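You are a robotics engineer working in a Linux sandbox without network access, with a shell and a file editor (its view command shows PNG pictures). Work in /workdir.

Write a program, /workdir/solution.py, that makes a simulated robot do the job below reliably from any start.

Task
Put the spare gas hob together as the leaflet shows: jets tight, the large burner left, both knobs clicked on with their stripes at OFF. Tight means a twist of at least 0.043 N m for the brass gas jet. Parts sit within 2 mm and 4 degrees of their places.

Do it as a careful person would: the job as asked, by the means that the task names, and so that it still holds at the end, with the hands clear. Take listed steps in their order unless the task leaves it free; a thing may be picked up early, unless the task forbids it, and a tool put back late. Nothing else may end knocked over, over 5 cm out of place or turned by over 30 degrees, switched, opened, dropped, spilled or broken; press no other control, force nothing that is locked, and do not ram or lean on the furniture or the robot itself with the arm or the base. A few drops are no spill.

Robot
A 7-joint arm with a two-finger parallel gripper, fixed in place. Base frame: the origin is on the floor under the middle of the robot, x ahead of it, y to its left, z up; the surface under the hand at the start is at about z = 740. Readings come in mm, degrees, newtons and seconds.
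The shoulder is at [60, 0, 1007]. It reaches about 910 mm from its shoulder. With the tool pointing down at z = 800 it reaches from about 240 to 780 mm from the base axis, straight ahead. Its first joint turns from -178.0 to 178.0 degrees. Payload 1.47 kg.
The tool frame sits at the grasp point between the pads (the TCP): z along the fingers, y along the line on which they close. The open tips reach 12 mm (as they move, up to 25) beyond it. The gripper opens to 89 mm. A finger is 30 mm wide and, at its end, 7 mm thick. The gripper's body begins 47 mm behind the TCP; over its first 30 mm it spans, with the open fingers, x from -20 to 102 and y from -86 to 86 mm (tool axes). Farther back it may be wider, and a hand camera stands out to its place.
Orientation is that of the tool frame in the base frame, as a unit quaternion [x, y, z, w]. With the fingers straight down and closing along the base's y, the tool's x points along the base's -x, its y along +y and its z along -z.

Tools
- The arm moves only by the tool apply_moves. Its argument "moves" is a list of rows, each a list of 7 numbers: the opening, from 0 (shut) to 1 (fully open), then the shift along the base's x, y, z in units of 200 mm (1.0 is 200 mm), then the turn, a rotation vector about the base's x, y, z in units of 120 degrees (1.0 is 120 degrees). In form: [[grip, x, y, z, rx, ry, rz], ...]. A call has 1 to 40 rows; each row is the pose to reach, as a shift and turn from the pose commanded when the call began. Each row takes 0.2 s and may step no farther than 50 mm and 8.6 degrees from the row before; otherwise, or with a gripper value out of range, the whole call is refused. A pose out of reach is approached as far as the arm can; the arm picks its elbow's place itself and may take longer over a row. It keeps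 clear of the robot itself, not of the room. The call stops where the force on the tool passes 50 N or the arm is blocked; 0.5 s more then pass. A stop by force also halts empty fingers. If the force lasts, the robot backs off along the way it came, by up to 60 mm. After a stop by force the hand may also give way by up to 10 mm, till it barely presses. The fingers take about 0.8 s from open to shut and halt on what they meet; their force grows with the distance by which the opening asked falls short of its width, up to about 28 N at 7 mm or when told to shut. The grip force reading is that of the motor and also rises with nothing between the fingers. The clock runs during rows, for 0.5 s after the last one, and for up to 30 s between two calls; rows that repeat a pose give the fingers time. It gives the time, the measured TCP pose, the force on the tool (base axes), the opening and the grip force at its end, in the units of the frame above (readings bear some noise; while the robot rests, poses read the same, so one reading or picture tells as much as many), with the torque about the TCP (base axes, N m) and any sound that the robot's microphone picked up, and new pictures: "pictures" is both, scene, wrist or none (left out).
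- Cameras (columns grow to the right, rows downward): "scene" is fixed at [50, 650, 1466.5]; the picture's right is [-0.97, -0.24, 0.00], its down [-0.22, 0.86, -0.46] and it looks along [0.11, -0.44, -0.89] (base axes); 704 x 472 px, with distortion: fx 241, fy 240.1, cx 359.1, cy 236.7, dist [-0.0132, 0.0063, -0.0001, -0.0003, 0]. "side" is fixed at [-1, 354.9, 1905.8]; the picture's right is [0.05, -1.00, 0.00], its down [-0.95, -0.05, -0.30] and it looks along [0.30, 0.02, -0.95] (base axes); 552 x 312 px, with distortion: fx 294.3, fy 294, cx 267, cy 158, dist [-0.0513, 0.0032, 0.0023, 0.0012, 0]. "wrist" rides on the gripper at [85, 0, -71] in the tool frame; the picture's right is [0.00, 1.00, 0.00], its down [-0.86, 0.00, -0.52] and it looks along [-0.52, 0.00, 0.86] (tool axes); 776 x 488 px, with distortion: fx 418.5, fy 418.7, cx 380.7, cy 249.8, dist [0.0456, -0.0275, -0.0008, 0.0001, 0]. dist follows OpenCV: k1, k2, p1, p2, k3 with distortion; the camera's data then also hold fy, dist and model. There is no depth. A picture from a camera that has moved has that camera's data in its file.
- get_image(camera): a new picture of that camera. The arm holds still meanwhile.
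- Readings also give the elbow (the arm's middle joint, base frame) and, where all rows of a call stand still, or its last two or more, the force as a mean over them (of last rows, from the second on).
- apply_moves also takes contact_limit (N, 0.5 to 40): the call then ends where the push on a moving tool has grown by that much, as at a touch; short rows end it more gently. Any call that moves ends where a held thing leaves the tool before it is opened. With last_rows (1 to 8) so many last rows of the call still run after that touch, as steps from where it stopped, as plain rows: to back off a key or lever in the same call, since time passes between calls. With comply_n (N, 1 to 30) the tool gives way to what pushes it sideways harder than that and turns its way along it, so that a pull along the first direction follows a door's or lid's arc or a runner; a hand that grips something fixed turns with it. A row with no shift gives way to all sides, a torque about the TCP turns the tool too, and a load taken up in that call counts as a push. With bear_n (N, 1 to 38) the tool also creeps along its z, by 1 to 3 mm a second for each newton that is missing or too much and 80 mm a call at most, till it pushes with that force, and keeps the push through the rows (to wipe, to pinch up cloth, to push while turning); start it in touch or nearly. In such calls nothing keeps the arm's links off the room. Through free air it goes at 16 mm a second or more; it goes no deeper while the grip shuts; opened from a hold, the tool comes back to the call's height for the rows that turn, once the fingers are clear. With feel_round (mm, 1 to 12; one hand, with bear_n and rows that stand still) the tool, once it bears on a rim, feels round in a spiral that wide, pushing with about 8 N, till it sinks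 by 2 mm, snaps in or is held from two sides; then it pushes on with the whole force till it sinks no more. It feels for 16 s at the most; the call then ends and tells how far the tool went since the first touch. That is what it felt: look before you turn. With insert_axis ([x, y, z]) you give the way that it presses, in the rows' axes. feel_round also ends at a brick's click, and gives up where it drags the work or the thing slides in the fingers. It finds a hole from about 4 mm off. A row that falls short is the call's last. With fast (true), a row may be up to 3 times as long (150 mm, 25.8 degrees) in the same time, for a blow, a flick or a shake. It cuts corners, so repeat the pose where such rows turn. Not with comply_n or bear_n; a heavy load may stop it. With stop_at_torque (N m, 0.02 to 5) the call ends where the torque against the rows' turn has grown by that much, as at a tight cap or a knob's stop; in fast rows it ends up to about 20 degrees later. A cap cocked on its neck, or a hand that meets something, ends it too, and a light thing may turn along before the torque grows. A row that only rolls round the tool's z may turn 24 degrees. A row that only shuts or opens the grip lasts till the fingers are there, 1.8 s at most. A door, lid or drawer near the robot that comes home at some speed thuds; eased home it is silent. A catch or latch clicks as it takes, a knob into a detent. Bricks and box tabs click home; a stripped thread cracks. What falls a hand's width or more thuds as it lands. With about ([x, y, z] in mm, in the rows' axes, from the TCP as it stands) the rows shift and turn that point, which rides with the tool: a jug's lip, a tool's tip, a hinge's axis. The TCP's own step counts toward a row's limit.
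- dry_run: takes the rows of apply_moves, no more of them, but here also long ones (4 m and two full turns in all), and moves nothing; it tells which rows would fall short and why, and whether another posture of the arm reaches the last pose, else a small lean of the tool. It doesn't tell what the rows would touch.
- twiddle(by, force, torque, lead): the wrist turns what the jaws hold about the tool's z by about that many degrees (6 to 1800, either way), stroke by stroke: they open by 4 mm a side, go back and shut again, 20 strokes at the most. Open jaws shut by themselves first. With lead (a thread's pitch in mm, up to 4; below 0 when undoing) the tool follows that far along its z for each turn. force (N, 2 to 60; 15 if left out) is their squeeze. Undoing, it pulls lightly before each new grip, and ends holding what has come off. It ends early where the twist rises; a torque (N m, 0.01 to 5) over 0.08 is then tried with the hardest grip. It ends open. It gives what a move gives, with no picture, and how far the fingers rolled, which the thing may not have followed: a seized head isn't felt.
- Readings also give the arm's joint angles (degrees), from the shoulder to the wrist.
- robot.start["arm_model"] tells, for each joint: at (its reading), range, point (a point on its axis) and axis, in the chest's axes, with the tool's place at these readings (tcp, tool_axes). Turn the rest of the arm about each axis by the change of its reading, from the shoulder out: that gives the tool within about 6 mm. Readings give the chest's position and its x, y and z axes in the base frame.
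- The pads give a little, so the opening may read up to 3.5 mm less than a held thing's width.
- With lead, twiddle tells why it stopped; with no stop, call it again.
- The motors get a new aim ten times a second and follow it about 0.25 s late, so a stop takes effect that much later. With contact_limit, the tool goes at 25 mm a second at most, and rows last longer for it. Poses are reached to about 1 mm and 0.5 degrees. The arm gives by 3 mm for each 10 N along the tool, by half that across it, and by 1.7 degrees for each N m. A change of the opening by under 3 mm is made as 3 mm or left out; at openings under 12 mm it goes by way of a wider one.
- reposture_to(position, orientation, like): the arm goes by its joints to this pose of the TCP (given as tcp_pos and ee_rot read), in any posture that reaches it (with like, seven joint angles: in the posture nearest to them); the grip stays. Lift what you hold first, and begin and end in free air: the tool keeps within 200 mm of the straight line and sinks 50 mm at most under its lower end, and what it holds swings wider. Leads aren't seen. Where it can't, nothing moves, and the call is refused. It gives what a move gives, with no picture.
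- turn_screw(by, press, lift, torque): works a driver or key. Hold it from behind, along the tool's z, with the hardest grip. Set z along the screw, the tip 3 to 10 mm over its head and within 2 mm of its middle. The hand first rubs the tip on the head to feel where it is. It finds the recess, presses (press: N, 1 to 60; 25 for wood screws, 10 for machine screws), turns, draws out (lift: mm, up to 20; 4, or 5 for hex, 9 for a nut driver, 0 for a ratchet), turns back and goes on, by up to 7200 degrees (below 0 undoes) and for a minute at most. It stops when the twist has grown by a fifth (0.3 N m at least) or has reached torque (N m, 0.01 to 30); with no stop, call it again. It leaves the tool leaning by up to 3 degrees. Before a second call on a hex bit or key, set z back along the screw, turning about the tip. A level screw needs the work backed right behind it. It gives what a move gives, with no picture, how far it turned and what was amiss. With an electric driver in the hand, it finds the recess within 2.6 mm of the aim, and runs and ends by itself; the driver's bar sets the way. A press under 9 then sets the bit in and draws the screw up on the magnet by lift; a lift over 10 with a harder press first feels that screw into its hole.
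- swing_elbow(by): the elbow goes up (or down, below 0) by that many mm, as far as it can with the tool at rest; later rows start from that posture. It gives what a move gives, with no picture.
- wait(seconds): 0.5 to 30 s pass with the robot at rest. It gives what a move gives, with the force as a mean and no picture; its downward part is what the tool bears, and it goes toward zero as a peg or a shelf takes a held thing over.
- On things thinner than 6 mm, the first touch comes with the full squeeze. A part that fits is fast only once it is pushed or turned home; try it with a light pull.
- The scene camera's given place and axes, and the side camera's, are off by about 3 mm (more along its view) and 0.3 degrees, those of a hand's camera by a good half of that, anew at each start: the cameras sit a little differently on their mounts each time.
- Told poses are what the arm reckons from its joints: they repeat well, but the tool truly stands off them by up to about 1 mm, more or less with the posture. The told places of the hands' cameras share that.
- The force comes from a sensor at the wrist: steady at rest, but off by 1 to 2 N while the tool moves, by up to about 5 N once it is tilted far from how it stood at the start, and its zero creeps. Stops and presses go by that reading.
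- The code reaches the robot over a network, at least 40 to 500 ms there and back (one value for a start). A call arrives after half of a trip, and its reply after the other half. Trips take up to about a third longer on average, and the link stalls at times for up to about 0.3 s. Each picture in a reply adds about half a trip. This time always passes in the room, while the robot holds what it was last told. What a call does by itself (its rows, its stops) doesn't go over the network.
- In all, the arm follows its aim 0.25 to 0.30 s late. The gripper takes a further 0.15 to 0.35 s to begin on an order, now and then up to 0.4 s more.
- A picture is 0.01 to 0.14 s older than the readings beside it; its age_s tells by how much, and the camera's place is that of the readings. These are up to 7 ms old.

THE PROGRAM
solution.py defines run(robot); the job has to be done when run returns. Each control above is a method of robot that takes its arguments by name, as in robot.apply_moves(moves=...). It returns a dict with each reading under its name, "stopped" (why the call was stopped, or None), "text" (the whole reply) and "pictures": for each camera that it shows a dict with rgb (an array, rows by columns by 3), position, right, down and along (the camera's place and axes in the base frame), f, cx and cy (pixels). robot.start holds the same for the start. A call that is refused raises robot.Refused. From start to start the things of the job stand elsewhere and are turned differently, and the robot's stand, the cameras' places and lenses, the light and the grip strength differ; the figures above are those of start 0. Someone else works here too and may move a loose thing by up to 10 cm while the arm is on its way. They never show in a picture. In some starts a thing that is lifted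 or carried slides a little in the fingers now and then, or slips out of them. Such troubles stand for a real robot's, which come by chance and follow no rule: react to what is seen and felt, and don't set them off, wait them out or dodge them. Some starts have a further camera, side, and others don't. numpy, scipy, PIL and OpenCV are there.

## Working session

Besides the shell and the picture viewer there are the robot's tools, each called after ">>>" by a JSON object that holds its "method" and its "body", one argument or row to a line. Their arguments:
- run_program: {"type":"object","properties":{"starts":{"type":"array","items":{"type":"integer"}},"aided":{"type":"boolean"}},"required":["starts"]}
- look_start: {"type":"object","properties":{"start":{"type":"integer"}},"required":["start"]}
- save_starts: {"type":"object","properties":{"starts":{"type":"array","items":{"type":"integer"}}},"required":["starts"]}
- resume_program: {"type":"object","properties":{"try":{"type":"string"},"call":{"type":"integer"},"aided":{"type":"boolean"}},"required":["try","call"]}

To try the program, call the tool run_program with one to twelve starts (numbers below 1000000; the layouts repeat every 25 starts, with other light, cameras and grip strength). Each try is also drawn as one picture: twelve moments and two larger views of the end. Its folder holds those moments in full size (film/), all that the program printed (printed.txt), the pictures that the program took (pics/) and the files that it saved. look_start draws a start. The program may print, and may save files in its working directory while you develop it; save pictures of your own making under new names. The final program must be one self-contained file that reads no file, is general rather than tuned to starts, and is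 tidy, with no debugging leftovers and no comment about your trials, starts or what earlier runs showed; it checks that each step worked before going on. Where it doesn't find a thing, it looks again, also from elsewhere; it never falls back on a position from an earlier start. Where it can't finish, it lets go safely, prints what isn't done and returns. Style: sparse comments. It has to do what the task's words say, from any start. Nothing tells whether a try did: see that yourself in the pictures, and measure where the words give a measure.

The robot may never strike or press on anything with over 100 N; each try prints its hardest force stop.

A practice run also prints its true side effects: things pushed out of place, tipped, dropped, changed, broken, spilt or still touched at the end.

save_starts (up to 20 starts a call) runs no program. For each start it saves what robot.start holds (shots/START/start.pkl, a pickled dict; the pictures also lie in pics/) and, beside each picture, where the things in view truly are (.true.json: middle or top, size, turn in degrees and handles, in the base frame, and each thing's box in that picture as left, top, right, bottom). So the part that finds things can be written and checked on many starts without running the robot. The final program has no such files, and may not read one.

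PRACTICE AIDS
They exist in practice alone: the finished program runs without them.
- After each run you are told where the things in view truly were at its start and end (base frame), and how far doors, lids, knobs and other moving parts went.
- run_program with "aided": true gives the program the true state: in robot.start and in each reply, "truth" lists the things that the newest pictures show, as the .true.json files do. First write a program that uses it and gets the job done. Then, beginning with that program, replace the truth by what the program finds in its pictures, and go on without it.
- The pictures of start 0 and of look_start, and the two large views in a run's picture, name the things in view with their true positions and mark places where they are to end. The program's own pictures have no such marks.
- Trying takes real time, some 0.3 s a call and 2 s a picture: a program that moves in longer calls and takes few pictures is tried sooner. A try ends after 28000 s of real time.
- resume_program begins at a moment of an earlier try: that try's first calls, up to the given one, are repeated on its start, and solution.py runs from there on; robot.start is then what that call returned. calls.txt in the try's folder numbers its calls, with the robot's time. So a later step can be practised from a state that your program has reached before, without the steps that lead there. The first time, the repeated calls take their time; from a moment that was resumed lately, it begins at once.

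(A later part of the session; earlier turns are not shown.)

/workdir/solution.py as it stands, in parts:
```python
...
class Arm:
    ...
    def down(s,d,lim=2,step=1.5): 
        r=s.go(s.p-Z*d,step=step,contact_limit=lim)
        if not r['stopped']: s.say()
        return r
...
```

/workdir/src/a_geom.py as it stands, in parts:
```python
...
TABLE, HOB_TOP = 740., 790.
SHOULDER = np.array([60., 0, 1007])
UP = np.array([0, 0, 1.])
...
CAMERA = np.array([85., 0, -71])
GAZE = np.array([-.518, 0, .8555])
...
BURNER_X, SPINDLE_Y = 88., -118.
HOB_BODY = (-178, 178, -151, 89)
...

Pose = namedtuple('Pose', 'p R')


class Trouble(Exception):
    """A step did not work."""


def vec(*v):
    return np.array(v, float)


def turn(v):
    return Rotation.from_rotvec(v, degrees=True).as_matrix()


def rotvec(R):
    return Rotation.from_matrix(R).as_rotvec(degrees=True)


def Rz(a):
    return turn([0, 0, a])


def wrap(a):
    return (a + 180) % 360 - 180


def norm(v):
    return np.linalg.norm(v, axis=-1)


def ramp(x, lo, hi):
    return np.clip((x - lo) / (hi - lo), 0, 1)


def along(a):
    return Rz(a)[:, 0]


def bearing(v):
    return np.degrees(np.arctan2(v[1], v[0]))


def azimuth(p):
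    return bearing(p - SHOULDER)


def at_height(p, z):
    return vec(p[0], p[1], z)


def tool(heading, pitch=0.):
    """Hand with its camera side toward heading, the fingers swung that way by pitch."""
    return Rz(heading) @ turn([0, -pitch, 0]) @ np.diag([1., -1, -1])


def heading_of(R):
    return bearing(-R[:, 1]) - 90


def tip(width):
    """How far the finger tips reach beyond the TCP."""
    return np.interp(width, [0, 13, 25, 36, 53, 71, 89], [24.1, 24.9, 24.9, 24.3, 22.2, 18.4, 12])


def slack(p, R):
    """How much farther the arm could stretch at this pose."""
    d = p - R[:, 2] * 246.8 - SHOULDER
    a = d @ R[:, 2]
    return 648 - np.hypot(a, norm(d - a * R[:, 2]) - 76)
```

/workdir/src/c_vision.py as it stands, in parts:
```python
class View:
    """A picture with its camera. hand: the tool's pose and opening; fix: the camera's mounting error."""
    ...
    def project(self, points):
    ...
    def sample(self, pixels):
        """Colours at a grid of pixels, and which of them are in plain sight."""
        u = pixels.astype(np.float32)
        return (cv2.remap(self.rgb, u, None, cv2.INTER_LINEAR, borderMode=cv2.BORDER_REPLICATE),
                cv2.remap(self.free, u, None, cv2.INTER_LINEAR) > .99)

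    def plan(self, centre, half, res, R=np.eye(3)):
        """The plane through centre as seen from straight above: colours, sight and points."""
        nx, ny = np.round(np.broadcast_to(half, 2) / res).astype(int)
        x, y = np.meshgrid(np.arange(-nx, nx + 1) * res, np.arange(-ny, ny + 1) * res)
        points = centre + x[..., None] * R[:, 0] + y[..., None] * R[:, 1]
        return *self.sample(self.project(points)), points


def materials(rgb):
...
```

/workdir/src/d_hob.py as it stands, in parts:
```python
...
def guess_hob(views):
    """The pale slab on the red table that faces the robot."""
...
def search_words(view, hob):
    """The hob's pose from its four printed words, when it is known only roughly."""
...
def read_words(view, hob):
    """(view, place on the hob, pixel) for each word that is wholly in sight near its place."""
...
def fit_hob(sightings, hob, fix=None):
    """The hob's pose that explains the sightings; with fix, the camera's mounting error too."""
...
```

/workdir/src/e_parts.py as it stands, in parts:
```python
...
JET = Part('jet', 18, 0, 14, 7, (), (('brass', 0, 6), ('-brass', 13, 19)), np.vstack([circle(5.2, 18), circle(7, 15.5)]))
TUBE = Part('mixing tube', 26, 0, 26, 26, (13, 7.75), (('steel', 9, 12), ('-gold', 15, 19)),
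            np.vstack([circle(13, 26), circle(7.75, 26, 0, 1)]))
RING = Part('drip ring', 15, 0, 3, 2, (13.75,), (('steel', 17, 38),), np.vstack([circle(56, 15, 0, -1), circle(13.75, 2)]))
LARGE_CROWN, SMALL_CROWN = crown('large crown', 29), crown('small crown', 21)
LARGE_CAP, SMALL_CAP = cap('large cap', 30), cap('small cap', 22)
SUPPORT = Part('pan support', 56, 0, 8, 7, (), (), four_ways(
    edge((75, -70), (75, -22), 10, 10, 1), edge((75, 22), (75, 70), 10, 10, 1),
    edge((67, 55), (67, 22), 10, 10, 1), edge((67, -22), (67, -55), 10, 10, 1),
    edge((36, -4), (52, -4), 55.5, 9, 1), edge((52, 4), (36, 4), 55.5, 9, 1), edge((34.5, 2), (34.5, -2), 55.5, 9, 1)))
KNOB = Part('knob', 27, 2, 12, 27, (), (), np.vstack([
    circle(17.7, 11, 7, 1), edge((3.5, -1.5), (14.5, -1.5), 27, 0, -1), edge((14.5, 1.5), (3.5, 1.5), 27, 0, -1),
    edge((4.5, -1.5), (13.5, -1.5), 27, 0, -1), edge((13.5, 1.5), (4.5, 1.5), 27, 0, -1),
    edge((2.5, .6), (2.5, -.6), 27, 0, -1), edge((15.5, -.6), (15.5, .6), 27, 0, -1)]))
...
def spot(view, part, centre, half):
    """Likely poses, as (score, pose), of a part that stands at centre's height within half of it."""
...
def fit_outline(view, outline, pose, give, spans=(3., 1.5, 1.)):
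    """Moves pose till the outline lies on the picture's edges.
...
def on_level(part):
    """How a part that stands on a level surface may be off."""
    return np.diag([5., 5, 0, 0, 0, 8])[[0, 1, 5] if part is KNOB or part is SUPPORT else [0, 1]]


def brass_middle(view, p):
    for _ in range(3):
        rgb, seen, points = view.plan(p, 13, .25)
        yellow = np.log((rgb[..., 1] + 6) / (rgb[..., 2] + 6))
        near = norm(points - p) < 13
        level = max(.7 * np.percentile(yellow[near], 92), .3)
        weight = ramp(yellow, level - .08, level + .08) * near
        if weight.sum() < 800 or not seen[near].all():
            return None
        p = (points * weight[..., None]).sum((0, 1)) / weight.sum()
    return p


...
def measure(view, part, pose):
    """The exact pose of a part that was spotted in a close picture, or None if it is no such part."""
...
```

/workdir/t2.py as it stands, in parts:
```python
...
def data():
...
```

View /workdir/m.png

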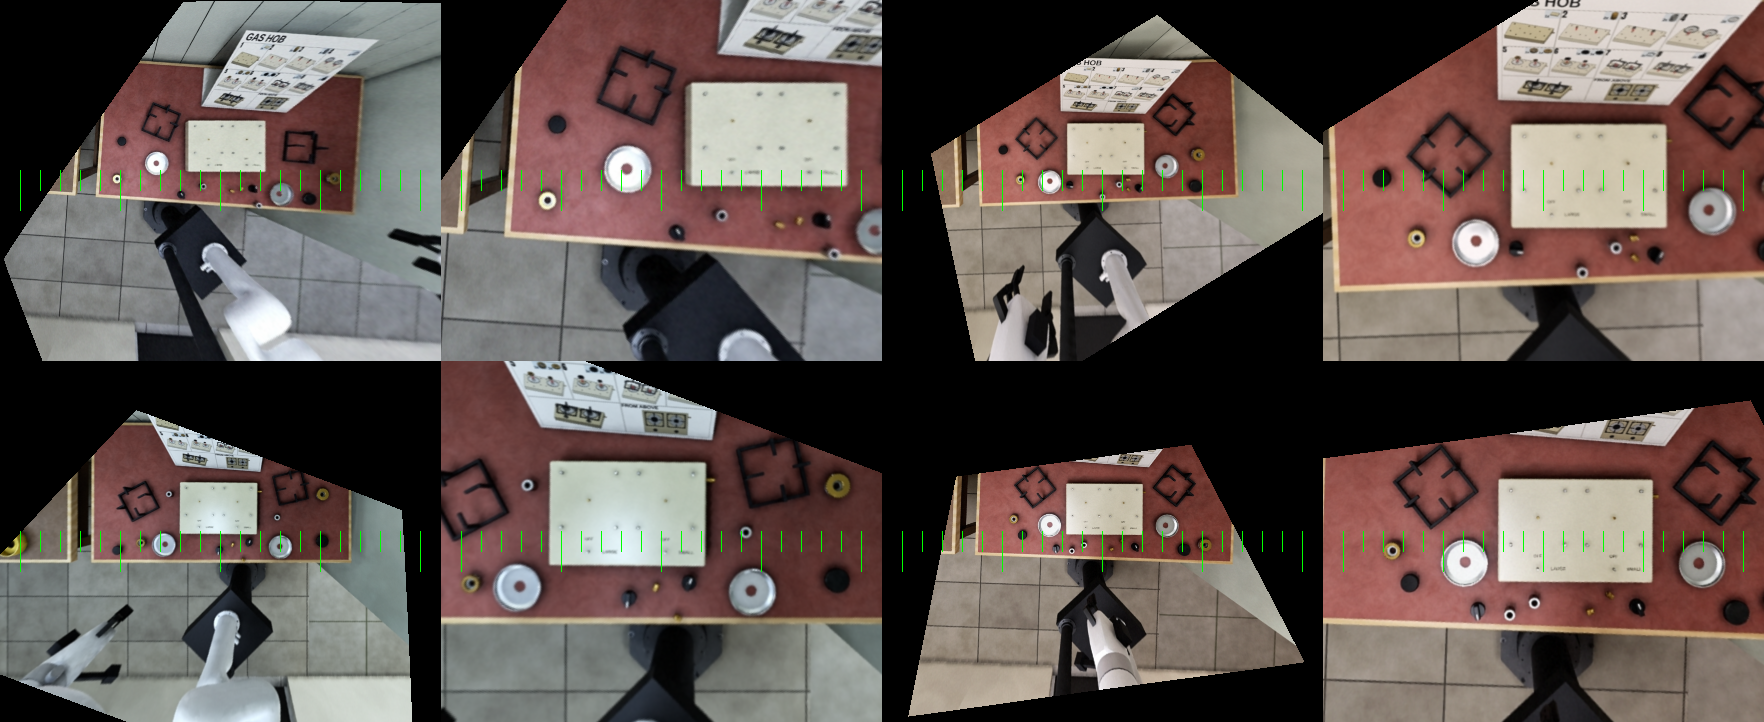

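```bash
cd /workdir && cat > src/b_arm.py <<'E'


def within_reach(pose, spare=6):
    twist = wrap(heading_of(pose.R) - azimuth(pose.p))
    return spare < slack(*pose) < 440 and abs(twist) < 160


class Arm:
    """Keeps the pose last commanded, since the rows of each call count from it."""

    def __init__(self, robot):
        self.robot = robot
        self.opening = robot.start['width']
        self.adopt(robot.start)

    @property
    def measured(self):
        return Pose(np.array(self.reply['tcp_pos']), Rotation.from_quat(self.reply['ee_rot']).as_matrix())

    @property
    def width(self):
        return self.reply['width']

    def adopt(self, reply):
        self.reply = reply
        self.p, self.R = self.measured
        self.readings = 1

    def send(self, poses, **options):
        """Runs the rows; True if they ended at the touch or twist that was asked for."""
        rows = [[min(self.opening / 89, 1.), *map(float, (p - self.p) / 200), *map(float, rotvec(R @ self.R.T) / 120)]
                for p, R in poses]
        start, reply = self.p, self.robot.apply_moves(moves=rows, **options)
        self.reply, (self.p, self.R) = reply, poses[-1]
        way, why = self.p - start, reply['stopped'] or ''
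        touched = 'as much as was asked' in why
        if touched and 'contact_limit' in options:
            self.p = start + way * ((self.measured.p - start) @ way) / (way @ way)
        elif why or 'bear_n' in options or 'out of reach' in reply['text']:
            self.adopt(reply)
        elif norm(way) > 1:
            self.readings += 1
            share, now = max(.2, 1 / self.readings), self.measured
            self.p, self.R = self.p + share * (now.p - self.p), turn(share * rotvec(now.R @ self.R.T)) @ self.R
        if why and not touched and not ('feel_round' in options and self.width > 1):
            raise Trouble(why)
        return touched

    def go(self, p, R=None, step=45., **options):
        """Straight to p; the hand turns the way that keeps the wrist within its range."""
        R = self.R if R is None else R
        start, first, last = self.p, heading_of(self.R), heading_of(R)
        swing = wrap(azimuth(p) - azimuth(start)) + wrap(last - azimuth(p)) - wrap(first - azimuth(start))
        lean = Rz(-first) @ self.R
        tilt = rotvec(Rz(-last) @ R @ lean.T)
        count = int(max(1, np.ceil(norm(p - start) / step), np.ceil(np.hypot(swing, norm(tilt)) / 8)))
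        poses = [Pose(start + t * (p - start), Rz(first + t * swing) @ turn(t * tilt) @ lean)
                 for t in np.arange(1, count + 1) / count]
        size = 18 if abs(swing) > 100 else 40
        return any(self.send(poses[i:i + size], **options) for i in range(0, count, size))

    def lower(self, z, limit=2.5, step=1.5):
        return self.go(at_height(self.p, z), step=step, contact_limit=limit)

    def rise(self, z):
        if z > self.p[2] + 1:
            self.go(at_height(self.p, z))

    def grip(self, opening):
        self.opening = opening
        self.send([Pose(self.p, self.R)])

    def travel(self, pose, height):
        """Up to height, across and down."""
        self.rise(min(height, self.p[2] + 40))
        if self.p[2] < height - 1:
            self.rise(height)
        self.go(at_height(pose.p, max(height, pose.p[2])), pose.R)
        if abs(self.reply['joint angles'][2]) > 25:
            self.adopt(self.robot.swing_elbow(by=250))
        if norm(self.p - pose.p) > 1.2:
            self.go(*pose)

    def unfold(self, direction):
        """Elbow up and camera outward, well above everything."""
        p = SHOULDER + Rz(direction) @ vec(400, 0, 0)
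        self.adopt(self.robot.reposture_to(position=p.tolist(), orientation=Rotation.from_matrix(tool(direction)).as_quat().tolist(),
                                           like=[float(direction), 0, 0, 115, 0, 65, 0]))
E
cat > src/f_job.py <<'E'


LEFT, RIGHT = -1, 1
STEPS = ([(part, side) for part in (JET, TUBE, RING) for side in (LEFT, RIGHT)]
         + [(LARGE_CROWN, LEFT), (SMALL_CROWN, RIGHT), (LARGE_CAP, LEFT), (SMALL_CAP, RIGHT)]
         + [(part, side) for part in (SUPPORT, KNOB) for side in (LEFT, RIGHT)])
SURVEY = ((-430, -10), (-400, -220), (-140, -230), (140, -230), (400, -220), (430, -10))
REST = vec(0, -105, 0)

# Per kind of part: height of the finger tips over its foot, room for each open finger,
# how high over its seat it may first touch, and the least score in a close picture.
Handling = namedtuple('Handling', 'tips room entry score')
HANDLING = {'jet': Handling(5, 5, 7, .4), 'tube': Handling(8, 5, 19, .4), 'ring': Handling(5.5, 5.5, 27, .6),
            'crown': Handling(3, 6, 10, .4), 'cap': Handling(7, 6, 8, .7), 'support': Handling(44, 7, 10, .6),
            'knob': Handling(14, 6, 11, .4)}


def handling(part):
    return HANDLING[part.name.split()[-1]]


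def is_upright(pose):
    return pose.R[2, 2] > .9


def hand_points(opening):
    """The corners of the fingers, the body and the camera in the tool frame."""
    fingers = [(x, side * (opening / 2 + y), tip(opening) - back) for x in (-15, 0, 15) for side in (-1, 1)
               for y, back in ((0, 0), (7, 0), (10, 20), (15, 32), (20, 42), (26, 51), (33, 60))]
    body = [(x, y, -47) for x in np.linspace(-20, 105, 8) for y in np.linspace(-1, 1, 9) * (86 if x < 30 else 40)]
    return np.array(fingers + body)


def gripping(point, R, width):
    """The hand's pose that has point between its finger tips, near their lower corner if the hand leans."""
    back = 11 * np.clip((R[:, 0] @ UP) / .4, -1, 1)
    return Pose(point + UP * (15 - abs(back)) * abs(R[2, 0]) - R @ vec(-back, 0, tip(width)), R)


class Job:
    def __init__(self, robot):
        self.robot, self.arm = robot, Arm(robot)
        self.fix, self.hob, self.held = np.zeros(6), None, None
        self.surveyed, self.fitted, self.leads = [], [], []
        self.setbacks = 0

    # Places

    def on_hob(self, place):
        return self.hob.p + self.hob.R @ place

    def in_hob_frame(self, p):
        return (p - self.hob.p) @ self.hob.R

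    @property
    def back(self):
        return bearing(self.hob.R[:, 1])

    def place_of(self, part, side):
        p = self.on_hob(vec(side * BURNER_X, SPINDLE_Y if part is KNOB else 0, part.seat))
        return Pose(p, Rz(self.back))

    def over_hob(self, p, margin=0.):
        q, (x0, x1, y0, y1) = self.in_hob_frame(p), HOB_BODY
        return (q[..., 0] > x0 - margin) & (q[..., 0] < x1 + margin) & (q[..., 1] > y0 - margin) & (q[..., 1] < y1 + margin)

    @property
    def headroom(self):
        """The height above which nothing stands on the table or the hob."""
        return HOB_TOP + max([11] + [part.seat + part.height for part, _ in self.fitted])

    def intrusion(self, hand, opening):
        """How deep the hand would reach into the hob, the fitted supports, the leaflet or past the table's ends."""
        q = self.in_hob_frame(hand_points(opening) @ hand.R.T + hand.p)
        x0, x1, y0, y1 = HOB_BODY
        blocks = [(x0 - 2, x1 + 2, y0 - 2, y1 + 2, .3)]
        blocks += [(side * BURNER_X - 79, side * BURNER_X + 79, -79, 79, 59) for part, side in self.fitted if part is SUPPORT]
        x, y, z = q.T
        depths = [np.min([x - b[0], b[1] - x, y - b[2], b[3] - y, b[4] - z], 0) for b in blocks]
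        depths += [np.minimum(300 - abs(x), y - 150 - .35 * z), abs(x) - 660]
        return max(0., np.max(depths))

    # Looking

    def snap(self):
        picture = self.robot.get_image(camera='wrist')['pictures']['wrist']
        return View(picture, self.arm.measured, self.arm.width, self.fix)

    def viewpoint(self, target, distance, twist=0., pitch=25):
        """A pose within reach from which the camera looks at target, from as straight above as it can."""
        side = 1 if self.in_hob_frame(target)[0] > 0 else -1
        for lean in range(pitch, 60, 5):
            for swing in (0, 30, -30, 60, -60, 90):
                R = tool(azimuth(target) + twist + side * swing, lean)
                pose = Pose(target - R @ (GAZE * distance + CAMERA), R)
                pose = Pose(at_height(pose.p, max(pose.p[2], 822)), R)
                if within_reach(pose, 12) and self.intrusion(pose, 89) == 0:
                    return pose
        raise Trouble('cannot get a view of it')

    def look_at(self, target, distance, twist=0., pitch=25):
        pose = self.viewpoint(target, distance, twist, pitch)
        self.arm.rise(self.headroom + 42)
        self.arm.opening = 89
        self.arm.travel(pose, self.headroom + 42)
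        return self.snap()

    def find_hob(self):
        start = self.robot.start
        views = [View(picture, self.arm.measured if name == 'wrist' else None) for name, picture in start['pictures'].items()]
        for direction in (None, 0, -25, 25, -50, 50):
            if direction is not None:
                self.arm.unfold(direction)
                self.arm.go(SHOULDER + Rz(direction) @ vec(400, 0, 100), tool(direction, 45))
                views = [self.snap()]
            self.hob = guess_hob(views)
            if self.hob is not None:
                self.arm.unfold(azimuth(self.hob.p))
                if self.locate_hob():
                    return
        raise Trouble('the hob is not to be seen')

    def locate_hob(self):
        """Finds the hob afresh by its words, from higher up if need be."""
        for distance, twist in ((250, 0), (330, 0), (330, 50), (330, -50)):
            view = self.look_at(self.on_hob(vec(20, -100, 0)), distance, twist)
            rough = search_words(view, self.hob)
            sightings = read_words(view, rough) if rough else []
            if len(sightings) >= 2 and np.ptp([place[0] for _, place, _ in sightings]) > 100:
                self.hob = fit_hob(sightings, rough)[0]
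                return True
        return False

    def calibrate(self):
        """Views of the words from several sides tell how the hand camera really sits."""
        sightings = []
        for twist, pitch, distance in ((0, 25, 190), (80, 25, 230), (80, 0, 210), (0, 0, 180), (-80, 0, 210), (-80, 25, 230)):
            sightings += read_words(self.look_at(self.on_hob(vec(20, -103, 0)), distance, twist, pitch), self.hob)
        if len(sightings) >= 10:
            hob, fix, misses = fit_hob(sightings, self.hob, self.fix)
            if np.median(misses) < 1:
                self.hob, self.fix = hob, fix

    def hob_unmoved(self, view):
        misses = [norm(view.project(self.on_hob(place)) - pixel) * norm(self.on_hob(place) - view.eye) / view.data['f']
                  for _, place, pixel in read_words(view, self.hob)]
        return bool(misses) and np.median(misses) < 1.6

    def track_hob(self, view):
        sightings = read_words(view, self.hob)
        if len(sightings) >= 2 and np.ptp([place[0] for _, place, _ in sightings]) > 100:
            hob, _, misses = fit_hob(sightings, self.hob)
            if misses.max() < 1:
                self.hob = hob
                return True
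        return self.hob_unmoved(view)

    def survey(self, shift=0.):
        places = [vec(x + shift * np.sign(x), y + shift, TABLE - HOB_TOP) for x, y in SURVEY]
        self.surveyed = [self.look_at(self.on_hob(place), 350) for place in places]

    def sightings(self, view, part, half):
        """Loose parts of a kind in a picture, on the table or on the hob, best first."""
        found = []
        for level in (TABLE, HOB_TOP):
            centre = view.eye + view.axes[2] * (level - view.eye[2]) / view.axes[2][2]
            if level == HOB_TOP and not self.over_hob(centre, 40):
                continue
            crowns = [pose.p for kind in (LARGE_CROWN, SMALL_CROWN) if part is JET or part is TUBE
                      for score, pose in spot(view, kind, centre, half) if score > .4]
            for score, pose in spot(view, part, centre, half):
                x, y, _ = self.in_hob_frame(pose.p)
                if level == TABLE:
                    hidden = self.over_hob(pose.p + (view.eye - pose.p) * (HOB_TOP - TABLE - part.face) / (view.eye[2] - TABLE))
                    loose = not hidden and not self.over_hob(pose.p, 4) and not (170 < x < 215 and 10 < y < 60)
                    loose = loose and abs(x) < 680 and -380 < y < (160 if abs(x) < 280 else 300)
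                else:
                    taken = [self.place_of(*fitted).p for fitted in self.fitted if fitted[0] is part]
                    loose = self.over_hob(pose.p) and all(norm((p - pose.p)[:2]) > 15 for p in taken)
                if loose and all(norm((p - pose.p)[:2]) > 38 for p in crowns):
                    found.append((score, pose))
        return sorted(found, key=lambda f: -f[0])

    def examine(self, part, p):
        """Looks closely round p. Returns the part's exact pose and the picture, or None."""
        for attempt in range(4):
            distance = {'pan support': 255, 'drip ring': 205}.get(part.name, 185 if p[2] < HOB_TOP - 20 else 160)
            view = self.look_at(p, distance, twist=35 * (attempt // 2))
            found = [pose for score, pose in self.sightings(view, part, 180) if score > handling(part).score]
            if not found:
                return None
            pose = min(found, key=lambda pose: norm(pose.p - p))
            if norm(pose.p - p) < 30:
                exact = measure(view, part, pose)
                if exact is not None:
                    return exact, view
            p = pose.p
        return None

    def find(self, part, side):
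        """The pose of a loose part of this kind, and a close picture of it."""
        leads, self.leads = self.leads, []
        for search in range(4):
            for p in leads:
                found = self.examine(part, p)
                if found:
                    return found
            if search:
                self.survey(shift=(0, 50, -40)[search - 1])
                self.surveyed.append(self.look_at(self.on_hob(vec(0, -30, 0)), 300))
            ranked = [(min(score, .8) + .1 * np.tanh(side * self.in_hob_frame(pose.p)[0] / 200), pose.p)
                      for view in self.surveyed for score, pose in self.sightings(view, part, 320)
                      if score > .75 * handling(part).score]
            leads = []
            for _, p in sorted(ranked, key=lambda r: -r[0]):
                if len(leads) < 4 and all(norm(p - other) > 25 for other in leads):
                    leads.append(p)
        raise GaveUp(f'the {part.name} is not to be found')

    # Gripping

    def clutter(self, view, hand, width, opening, level):
        """How much that is not bare table lies where the open fingers come down."""
        if level > TABLE + 20:
            return 0.
        x, y = np.meshgrid(np.linspace(-20, 20, 11), np.linspace(width / 2 + 4, opening / 2 + 24, 10))
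        weight = np.tile(ramp(y, opening / 2 + 26, opening / 2 + 8), (2, 1))
        R = Rz(heading_of(hand.R))
        foot = at_height(hand.p + hand.R[:, 2] * tip(opening), level + 10)
        points = foot + np.tile(x, (2, 1))[..., None] * R[:, 0] + np.vstack([y, -y])[..., None] * R[:, 1]
        rgb, seen = view.sample(view.project(points))
        return float(((1 - materials(rgb)['red']) * seen * weight).sum() / weight.sum())

    def grasps(self, part, pose):
        """Ways to grip a part as (cost, hand pose)."""
        foot, radial, tips = pose.p, azimuth(pose.p), handling(part).tips
        for pitch in (0, 10, 20, 30, 38):
            if part is JET and not is_upright(pose):
                middle = pose.p + pose.R[:, 2] * 9
                for heading in (bearing(pose.R[:, 2]), bearing(-pose.R[:, 2])):
                    for roll, shift in ((0, 0), (0, 8), (0, -8), (15, 0), (-15, 0), (28, 0), (-28, 0)):
                        hand = gripping(middle - UP * (5.8 - abs(roll) / 5) + along(heading) * shift, tool(heading, pitch), 14)
                        tilt = turn(along(heading) * roll)
                        yield (pitch + abs(roll) + abs(shift) + abs(wrap(heading - radial)) / 20,
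                               Pose(middle + tilt @ (hand.p - middle), tilt @ hand.R))
            elif part is KNOB or part is SUPPORT:
                for swing in (0, 180) if part is KNOB else (0, 90, 180, 270):
                    heading = bearing(pose.R[:, 0]) + swing
                    point = foot + UP * tips - along(heading) * (42 if part is SUPPORT else 0)
                    cost = swing / 3 if part is KNOB else abs(wrap(heading - radial)) / 6
                    yield 6 * pitch + cost, gripping(point, tool(heading, pitch), part.width)
            else:
                for swing in range(-135, 136, 15):
                    R = tool(radial + swing, pitch)
                    for offset in (-54.5, 54.5) if part is RING else (0,):
                        cost = pitch * (5 if part is RING or part is JET else 1) + abs(swing) / 15
                        yield cost, gripping(foot + UP * tips + R[:, 1] * offset, R, part.width)

    def choose_grasp(self, part, pose, view):
        opening = part.width + 2 * handling(part).room
        ranked = []
        for cost, hand in self.grasps(part, pose):
            if within_reach(hand) and within_reach(Pose(at_height(hand.p, self.headroom + 45), hand.R), 0):
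                level = TABLE if pose.p[2] < HOB_TOP - 20 else HOB_TOP
                cost += 30 * self.intrusion(hand, opening)
                cost += 150 * self.clutter(view, hand, part.width, opening, level) * (part is not SUPPORT and part is not KNOB)
                ranked.append((cost, hand))
        if not ranked:
            raise Trouble(f'the {part.name} is out of reach')
        ranked.sort(key=lambda r: r[0])
        close = [hand for cost, hand in ranked if cost < ranked[0][0] + 12]
        return close[self.setbacks % len(close)]

    def still_there(self, view, part, pose):
        if part is JET:
            middle = pose.p + pose.R[:, 2] * 9
            seen = brass_middle(view, middle, 8)
            return seen is not None and norm(seen - middle) < 4
        now, share = fit_outline(view, part.outline, pose, on_level(part))
        return share > .4 and norm(now.p - pose.p) < 3

    def pick(self, part, pose, hand):
        arm = self.arm
        level = TABLE if pose.p[2] < HOB_TOP - 20 else HOB_TOP
        self.leads = [at_height(pose.p, level)]
        arm.opening = part.width + 2 * handling(part).room
        above = Pose(hand.p + UP * (part.height - handling(part).tips + 14), hand.R)
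        arm.travel(above, max(above.p[2], self.headroom + 42))
        if not self.still_there(self.snap(), part, pose):
            raise Trouble(f'the {part.name} is no longer where it was')
        if arm.lower(hand.p[2], limit=3, step=2.5):
            if arm.p[2] > hand.p[2] + 2.5:
                raise Trouble(f'the fingers met something beside the {part.name}')
            arm.go(arm.p + UP * 1.1)
        arm.grip(0)
        if not max(part.width - 3, 1) < arm.width < part.width + 2.5:
            raise Trouble(f'the fingers did not get the {part.name}')
        inside = arm.R.T @ (pose.p - arm.p)
        if is_upright(pose):
            inside[1] = np.sign(inside[1]) * 54 if part is RING else 0
        self.held = Held(part, inside, arm.R.T @ pose.R)

    def holding_at(self, p, R):
        """The hand's pose that puts the held part's foot at p."""
        return Pose(p - R @ self.held.p, R)

    def carry(self, foot, R):
        """Brings the held part over foot, clear of everything."""
        height = self.holding_at(at_height(foot, self.headroom + 20), R).p[2]
        self.arm.travel(Pose(at_height(self.holding_at(foot, R).p, height), R), height)
        if self.arm.width < max(self.held.part.width - 3, 1):
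            raise Trouble(f'the {self.held.part.name} is no longer in the fingers')

    def let_go(self):
        self.arm.grip(min(self.arm.width + 9, 89))
        self.held = None

    def set_down(self, foot, R, drop=0.):
        """Puts the held part down on a level place; drop: how far it reaches below its foot."""
        self.carry(foot, R)
        z = self.holding_at(foot, R).p[2] + drop
        self.arm.go(at_height(self.arm.p, z + 8))
        self.arm.lower(z - 4)
        self.leads = [foot.copy()]
        self.let_go()

    def turned(self, swing):
        return Rz(swing) @ self.arm.R

    # Getting a part ready

    def lay_jet(self, pose, view):
        """Lays a jet on the hob with its bore to the left, where the hand has room to lie low."""
        self.pick(JET, pose, self.choose_grasp(JET, pose, view))
        heading = heading_of(self.arm.R) + self.back + 90 - bearing(-pose.R[:, 2])
        R = tool(heading)
        middle = self.held.p + self.held.R[:, 2] * 9
        self.held = Held(JET, middle * (1, 0, 1), self.held.R)
        self.set_down(self.on_hob(REST), R, drop=7)

    def tip_jet(self, pose):
        """Stands a lying jet up on its bore, or lays one down that stands on its nozzle."""
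        arm, middle = self.arm, pose.p + pose.R[:, 2] * 9
        self.leads = [at_height(middle, HOB_TOP)]
        if abs(pose.R[2, 2]) < .5:
            heading, pitches, heights = bearing(-pose.R[:, 2]), (70, -20), (7, 9)
            R = tool(heading, 70)
            hand = Pose(at_height(middle, HOB_TOP + 1) - along(heading) * 3 - R @ vec(-15, 0, 24.9), R)
        else:
            heading, pitches, heights = self.back + 90, (-20, 70), (9, 7)
            R = tool(heading, -20)
            hand = Pose(at_height(middle, HOB_TOP + 12) + along(heading) * 6 - R @ vec(-15, 0, 24.9), R)
        arm.opening = 26
        arm.travel(Pose(hand.p + UP * 22, R), hand.p[2] + 45)
        if not self.still_there(self.snap(), JET, pose):
            raise Trouble('the jet is no longer where it was')
        if arm.lower(hand.p[2] - 3 * (pitches[0] > 0)):
            arm.go(arm.p + UP * 1.1)
        arm.grip(0)
        if not 11 < arm.width < 16:
            raise Trouble('the fingers did not get the jet')
        self.held = Held(JET, arm.R.T @ (middle - arm.p) * (1, 0, 1), np.eye(3))
        arm.go(arm.p + UP * 25)
        R = tool(heading, pitches[1])
        arm.go(*self.holding_at(at_height(middle, HOB_TOP + 32), R))
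        arm.go(*self.holding_at(at_height(middle, HOB_TOP + heights[1] + 5), R))
        arm.lower(arm.p[2] - 10)
        arm.grip(26)
        self.held = None
        arm.go(arm.p + UP * 40)

    def draw_support_near(self, pose):
        """Slides a support that is too far off for an upright hand toward the robot."""
        self.pick(SUPPORT, pose, self.choose_grasp(SUPPORT, pose, None))

    # Fitting

    def in_hand(self, view):
        """Where the held part now seems to sit in the hand, supposing it at the same height."""
        held, (p, R) = self.held, view.hand
        ahead, across = along(heading_of(R)), R[:, 1]
        give = np.array([[*ahead * 5, 0, 0, 0], [*across, 0, 0, 0], [0, 0, 0, *across * 3]])
        pose, share = fit_outline(view, held.part.outline, Pose(p + R @ held.p, R @ held.R), give)
        return Held(held.part, R.T @ (pose.p - p), R.T @ pose.R), share

    def aim(self, part, side):
        """The hand's pose that puts the held part in its place."""
        place = self.place_of(part, side)
        if part is KNOB or part is SUPPORT:
            return self.holding_at(place.p, self.turned(self.back - heading_of(self.arm.R)))
        poses = [self.holding_at(place.p, self.turned(azimuth(place.p) + twist - heading_of(self.arm.R)))
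                 for twist in (0, 30, -30, 60, -60)]
        return next((pose for pose in poses if within_reach(pose, 12)), poses[0])

    def lower_home(self, part, z):
        """Lowers the held part to its seat, feeling for the way in where it catches. Returns how far short it is."""
        arm = self.arm
        arm.go(at_height(arm.p, z + handling(part).entry + 3))
        arm.lower(z - 2)
        for reach in (2, 3.5):
            if arm.p[2] < z + (4.2 if part is JET else 2.4 if part is KNOB else 1.5):
                break
            arm.send([Pose(arm.p, arm.R)] * 3, bear_n=4, feel_round=reach, insert_axis=[0, 0, -1])
            arm.lower(z - 2)
        return arm.p[2] - z

    def screw_on(self, z):
        arm = self.arm
        start = arm.R
        for _ in range(2):
            arm.send([Pose(arm.p, Rz(-12 * k) @ arm.R) for k in range(1, 6)], bear_n=3)
        bottom = arm.p[2]
        if not arm.go(arm.p + UP * 4, step=1, contact_limit=3):
            raise Trouble('the jet has not caught its thread')
        arm.go(at_height(arm.p, bottom))
        arm.grip(22)
        self.held = None
        arm.go(arm.p, start)
        for _ in range(4):
            arm.adopt(self.robot.twiddle(by=900, force=15, torque=.07, lead=1.))
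            if 'rose to the torque' in arm.reply['text']:
                break
            if arm.reply['stopped']:
                raise Trouble(arm.reply['stopped'])
        arm.opening = arm.width
        rest = self.robot.wait(seconds=.5)['moment'][2]
        arm.grip(0)
        twist = 0.
        for _ in range(8):
            arm.send([Pose(arm.p, Rz(-2.5) @ arm.R)] * 2)
            twist = arm.reply['moment'][2] - rest
            if twist > .065:
                break
        arm.grip(22)
        if twist <= .065 or arm.p[2] > z + 1.8:
            raise Trouble('the jet is not tight on its seat')

    def click_on(self, z):
        for force in (12, 20, 28, 38):
            self.arm.lower(self.arm.p[2] - 16, limit=force, step=1)
            if 'snap' in self.arm.reply['text'] or 'click' in self.arm.reply['text']:
                self.arm.go(at_height(self.arm.p, z + .5), step=2)
                return
        self.arm.go(at_height(self.arm.p, z + 3), step=2)
        raise Trouble('the knob did not click on')

    def put_in_place(self, part, side):
        arm = self.arm
        self.held, _ = before, _ = self.in_hand(self.snap())
        hand = self.aim(part, side)
        self.carry(self.place_of(part, side).p, hand.R)
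        view = self.snap()
        now, share = self.in_hand(view)
        if not self.hob_unmoved(view):
            pass
        self.leads = [at_height(self.place_of(part, side).p, HOB_TOP)]
        short = self.lower_home(part, hand.p[2])
        if short > (4.2 if part is JET else 3 if part is KNOB else 7 if part is SUPPORT else 2):
            raise Trouble(f'the {part.name} does not go down on its seat')
        if part is JET:
            self.screw_on(hand.p[2])
        else:
            if part is KNOB:
                self.click_on(hand.p[2])
            self.let_go()
        arm.rise(arm.p[2] + 35)

    def sits_right(self, part, side):
        view = self.look_at(self.on_hob(vec(side * 50, -95 if part is KNOB else -45, 0)), 215)
        self.track_hob(view)
        place = self.place_of(part, side)
        pose, share = fit_outline(view, part.outline, place, on_level(part))
        return share > .4 and norm(pose.p - place.p) < 2 and norm(rotvec(pose.R @ place.R.T)) < 4

    def recover(self):
        """Leaves the hand empty and in free air."""
        arm = self.arm
        if self.held and arm.width > max(self.held.part.width - 3, 1):
            home = self.on_hob(REST)
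            self.set_down(home, arm.R)
        elif self.held:
            self.leads = [at_height(arm.p, HOB_TOP if self.over_hob(arm.p) else TABLE)]
            self.held = None
        elif arm.opening == 0:
            self.let_go()
        arm.rise(self.headroom + 42)

    def fit(self, part, side):
        self.leads, self.setbacks = [], 0
        while self.setbacks < 8:
            try:
                pose, view = self.find(part, side)
                if part is JET and not is_upright(pose):
                    ready = norm((pose.p - self.on_hob(REST))[:2]) < 35 and pose.R[:, 2] @ self.hob.R[:, 0] > .9
                    if ready or pose.R[2, 2] < -.9:
                        self.tip_jet(pose)
                    else:
                        self.lay_jet(pose, view)
                    self.setbacks += .25
                    continue
                hand = self.choose_grasp(part, pose, view)
                self.pick(part, pose, hand)
                if part is KNOB and self.held.R[0, 0] < 0:
                    self.set_down(self.on_hob(REST), self.turned(self.back + 90 - heading_of(hand.R)))
                    continue
                self.put_in_place(part, side)
                if self.sits_right(part, side):
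                    return
                raise Trouble(f'the {part.name} does not sit right')
            except Trouble as trouble:
                print(trouble)
                self.setbacks += 1
                self.recover()
        raise GaveUp(f'the {part.name} would not go on')

    def run(self):
        self.find_hob()
        self.calibrate()
        self.survey()
        for part, side in STEPS:
            self.fit(part, side)
            self.fitted.append((part, side))
        self.arm.rise(950)


def run(robot):
    job = Job(robot)
    try:
        job.run()
    except (Trouble, GaveUp, robot.Refused) as trouble:
        print(trouble)
    for part, side in STEPS:
        if (part, side) not in job.fitted:
            print(f"Not done: the {'left' if side == LEFT else 'right'} {part.name}")
E
python3 - <<'E'
s=open('/workdir/src/a_geom.py').read()
s=s.replace('''Pose = namedtuple('Pose', 'p R')
''','''Pose = namedtuple('Pose', 'p R')
Held = namedtuple('Held', 'part p R')
''').replace('''    """A step did not work."""
''','''    """A step did not work and may be tried again."""


class GaveUp(Exception):
    """The job cannot go on."""
''')
open('/workdir/src/a_geom.py','w').write(s)
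s=open('/workdir/src/e_parts.py').read()
s=s.replace('''def brass_middle(view, p):
    for _ in range(3):
        rgb, seen, points = view.plan(p, 13, .25)
        yellow = np.log((rgb[..., 1] + 6) / (rgb[..., 2] + 6))
        near = norm(points - p) < 13
        level = max(.7 * np.percentile(yellow[near], 92), .3)
        weight = ramp(yellow, level - .08, level + .08) * near
        if weight.sum() < 800 or not seen[near].all():
''','''def brass_middle(view, p, clear=13):
    for _ in range(3):
        rgb, seen, points = view.plan(p, 15, .25)
        yellow = np.log((rgb[..., 1] + 6) / (rgb[..., 2] + 6))
        off = norm(points - p)
        level = max(.7 * np.percentile(yellow[off < 13], 92), .3)
        weight = ramp(yellow, level - .08, level + .08) * (off < 14) * seen
        if weight.sum() < 800 or not seen[off < clear].all():
''')
open('/workdir/src/e_parts.py','w').write(s)
s=open('/workdir/src/f_job.py').read()
s=s.replace("close[self.setbacks % len(close)]","close[int(self.setbacks) % len(close)]")
open('/workdir/src/f_job.py','w').write(s)
E
cat > src/dev.py <<'E'


# ---- development hooks, not part of the final program
import pickle, sys, traceback, functools, time as _time
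_LOG = open('log.txt', 'w'); _S = dict(n=0, pic=0, job=None, T=[], t=0)
def log(*a): print(*a, file=_LOG, flush=True)
def _r(x, k=1): return np.round(np.asarray(x, float), k).tolist()
def _where():
    names = [f.name for f in traceback.extract_stack() if f.name not in ('w', 'call', '<module>', 'send', '_where', '<genexpr>', '<listcomp>', 'run', 'fit')]
    return '.'.join(names[-3:])
_KNOWN = ('time', 'tcp_pos', 'ee_rot', 'force:', 'moment', 'width', 'grasp_force', 'joint angles', 'elbow', 'chest', 'joints allow', 'mean force')
class Proxy:
    def __init__(s, r): s._r = r; s.start = r.start; s.Refused = r.Refused
    def __getattr__(s, name):
        def call(**kw):
            _S['n'] += 1
            try: r = getattr(s._r, name)(**kw)
            except Exception as e: log(_S['n'], name, 'REFUSED', e); raise
            if name == 'get_image':
                _S['T'] = r.get('truth', []); _S['pic'] += 1; j = _S['job']; im = dict(r['pictures'][kw['camera']])
                im['rgb'] = cv2.imencode('.png', np.ascontiguousarray(im['rgb']))[1]
                pickle.dump(dict(im=im, hand=tuple(j.arm.measured), w=j.arm.width, fix=j.fix, hob=j.hob and tuple(j.hob), T=_S['T'], where=_where(),
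                                 held=j.held and (j.held.part.name, j.held.p, j.held.R), fitted=[(p.name, q) for p, q in j.fitted]), open(f"v{_S['n']:04d}.pkl", 'wb'))
                log(_S['n'], 'PIC', _where())
            else:
                ex = [t for t in r['text'].split('\n') if not t.startswith(_KNOWN)]
                ex = ' '.join(ex).replace("the force on the tool changed by as much as was asked; the commanded pose now lies on the row's line, as far along as the tool got", 'TOUCH').replace('; the commanded pose is now the measured one', '')
                _S['t'] = r['time']
                log(_S['n'], _where() if name == 'apply_moves' else name, 't', r['time'], r['tcp_pos'], 'F', r['force'], 'Mz', r['moment'][2], 'w', r['width'], 'q', np.round(r['joint angles']).astype(int).tolist(), ex)
            return r
        return call
def _true(part, p):
    T = [t for t in _S['T'] if part.name.split()[-1] == t['name'].split()[-1]]
    return min(T, key=lambda t: norm(vec(*t['centre']) - p)) if T else None
def _vs(part, pose):
    c = pose.p + pose.R[:, 2] * part.height / 2; t = _true(part, c)
    return '' if t is None else f"err {_r(c - t['centre'])} true tilt {t['tilt']} yaw {t['yaw']} mine {bearing(pose.R[:, 0]):.1f}"
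def _hook(name, f):
    old = getattr(Job, name)
    @functools.wraps(old)
    def w(self, *a, **k):
        try: out = old(self, *a, **k)
        except (Trouble, GaveUp) as e:
            if not getattr(e, 'told', 0): e.told = 1; log('!!', name, e)
            raise
        try: t = f(self, out, *a, **k)
        except Exception as e: t = 'hook failed ' + repr(e)
        if t is not None: log('##', name, t)
        return out
    setattr(Job, name, w)
def _hob(j):
    T = [t for t in _S['T'] if t['name'] == 'spare gas hob']
    s = f'{_r(j.hob.p)} {j.back - 90:.2f}'
    if T: R = Rz(T[0]['yaw']); s += f" err {_r((j.hob.p - at_height(T[0]['centre'], 790) - R @ [-11.2, 30.9, 0])[:2])} {wrap(j.back - 90 - T[0]['yaw']):.2f}"
    return s
_hook('locate_hob', lambda j, o: f'{o} {_hob(j)}')
_hook('calibrate', lambda j, o: f'{_r(j.fix, 2)} {_hob(j)}')
_hook('track_hob', lambda j, o, v: f'{o} {len(read_words(v, j.hob))} {_hob(j)}')
_hook('hob_unmoved', lambda j, o, v: f'{o} {len(read_words(v, j.hob))}')
_hook('examine', lambda j, o, part, p, *a, **k: f'{part.name} at {_r(j.in_hob_frame(p), 0)} -> ' + ('None' if not o else f'{_r(o[0].p)} up {o[0].R[2, 2]:.0f} {_vs(part, o[0])}'))
_hook('choose_grasp', lambda j, o, part, *a: f'twist {wrap(heading_of(o.R) - azimuth(o.p)):.0f} pitch {np.degrees(np.arcsin(o.R[2, 0])):.0f} roll {np.degrees(np.arcsin(o.R[2, 1])):.0f} slack {slack(*o):.0f} intr {j.intrusion(o, part.width + 12):.0f}')
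def _inhand(j, o, v):
    h, share = o; p, R = v.hand; t = _true(h.part, p)
    s = f'{h.part.name} shift {_r(h.p - j.held.p)} tilt {rotvec(h.R @ j.held.R.T)[1]:.1f} share {share:.2f}'
    if t: s += f" TRUE shift {_r(R.T @ (t['centre'] - p) - j.held.p - j.held.R[:, 2] * h.part.height / 2)} tilt {t['tilt']}"
    return s
_hook('in_hand', _inhand)
_hook('lower_home', lambda j, o, *a: f'short {o:.1f}')
def _sits(j, o, part, side):
    pl = j.place_of(part, side); t = _true(part, pl.p + UP * part.height / 2)
    return f"{part.name} {side} {o} " + ('' if not t else f"{_vs(part, pl)} z {t['foot_top_z']}")
_hook('sits_right', _sits)
_hook('fit', lambda j, o, part, side: f"DONE {part.name} {side} setbacks {j.setbacks} t {_S['t']} cpu {_time.process_time():.0f}")
_init = Job.__init__
def _new(self, robot): _S['job'] = self; _init(self, robot)
Job.__init__ = _new
_run = run
def run(robot):
    _run(Proxy(robot)); print('calls', _S['n'], 'pictures', _S['pic'], 'time', _S['t'])
E
cat > mk.sh <<'E'
#!/bin/bash
# mk.sh [final]: build solution.py
cd /workdir; cat src/a_geom.py src/b_arm.py src/c_vision.py src/d_hob.py src/e_parts.py src/f_job.py > solution.py
[ "$1" = final ] || cat src/dev.py >> solution.py
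[ -f "src/$1.py" ] && cat "src/$1.py" >> solution.py
python3 -m py_compile solution.py && wc -l solution.py
E
chmod +x mk.sh && ./mk.sh
```

```text
1194 solution.py
```

>>> {"method": "run_program", "body": {
  "starts": [1],
  "aided": true
}}

```text
start 1: the program ran to its end; ended at 958 s after 471 calls; force stops 0; side effects: none; picture: runs/018_start1/film.png
truly, at the start (base frame, mm): spare gas hob middle [424.0, 423.0, 770.0], turned -45.0 degrees; mixing tube middle [257.0, 330.0, 753.0], turned -179.0 degrees; steel drip ring middle [566.0, 147.0, 747.0], turned -39.0 degrees; large burner crown middle [670.0, -52.0, 749.0], turned -146.0 degrees; large burner cap middle [589.0, -1.0, 748.0], turned -32.0 degrees; iron pan support middle [752.0, 221.0, 768.0], turned -32.0 degrees; mixing tube middle [13.0, 651.0, 753.0], turned -105.0 degrees; steel drip ring middle [95.0, 584.0, 747.0], turned -45.0 degrees; small burner crown middle [-58.0, 665.0, 749.0], turned -144.0 degrees; small burner cap middle [25.0, 486.0, 748.0], turned -44.0 degrees; iron pan support middle [207.0, 728.0, 768.0], turned 13.0 degrees; brass gas jet middle [308.0, 304.0, 747.0], turned 24.0 degrees; black gas knob middle [370.0, 196.0, 753.0], turned 120.0 degrees; brass gas jet middle [432.0, 195.0, 747.0], turned -134.0 degrees; black gas knob middle [139.0, 406.0, 753.0], turned 143.0 degrees
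truly, at the end (base frame, mm): spare gas hob middle [424.0, 422.0, 770.0], turned -45.0 degrees; steel drip ring middle [501.0, 389.0, 797.0], turned -13.0 degrees; large burner crown middle [375.0, 514.0, 817.0], turned -82.0 degrees; large burner cap middle [375.0, 514.0, 828.0], turned 27.0 degrees; iron pan support middle [500.0, 390.0, 818.0], turned -44.0 degrees; mixing tube middle [375.0, 514.0, 803.0], turned -134.0 degrees; steel drip ring middle [376.0, 513.0, 797.0], turned -73.0 degrees; small burner crown middle [500.0, 389.0, 817.0], turned 158.0 degrees; small burner cap middle [500.0, 389.0, 828.0], turned -51.0 degrees; iron pan support middle [375.0, 514.0, 818.0], turned -45.0 degrees; black gas knob middle [292.0, 430.0, 805.0], turned -45.0 degrees; black gas knob middle [417.0, 306.0, 805.0], turned -45.0 degrees; gas hob leaflet middle [644.0, 639.0, 873.0], turned -47.0 degrees
calls 471 pictures 97 time 957.4
```

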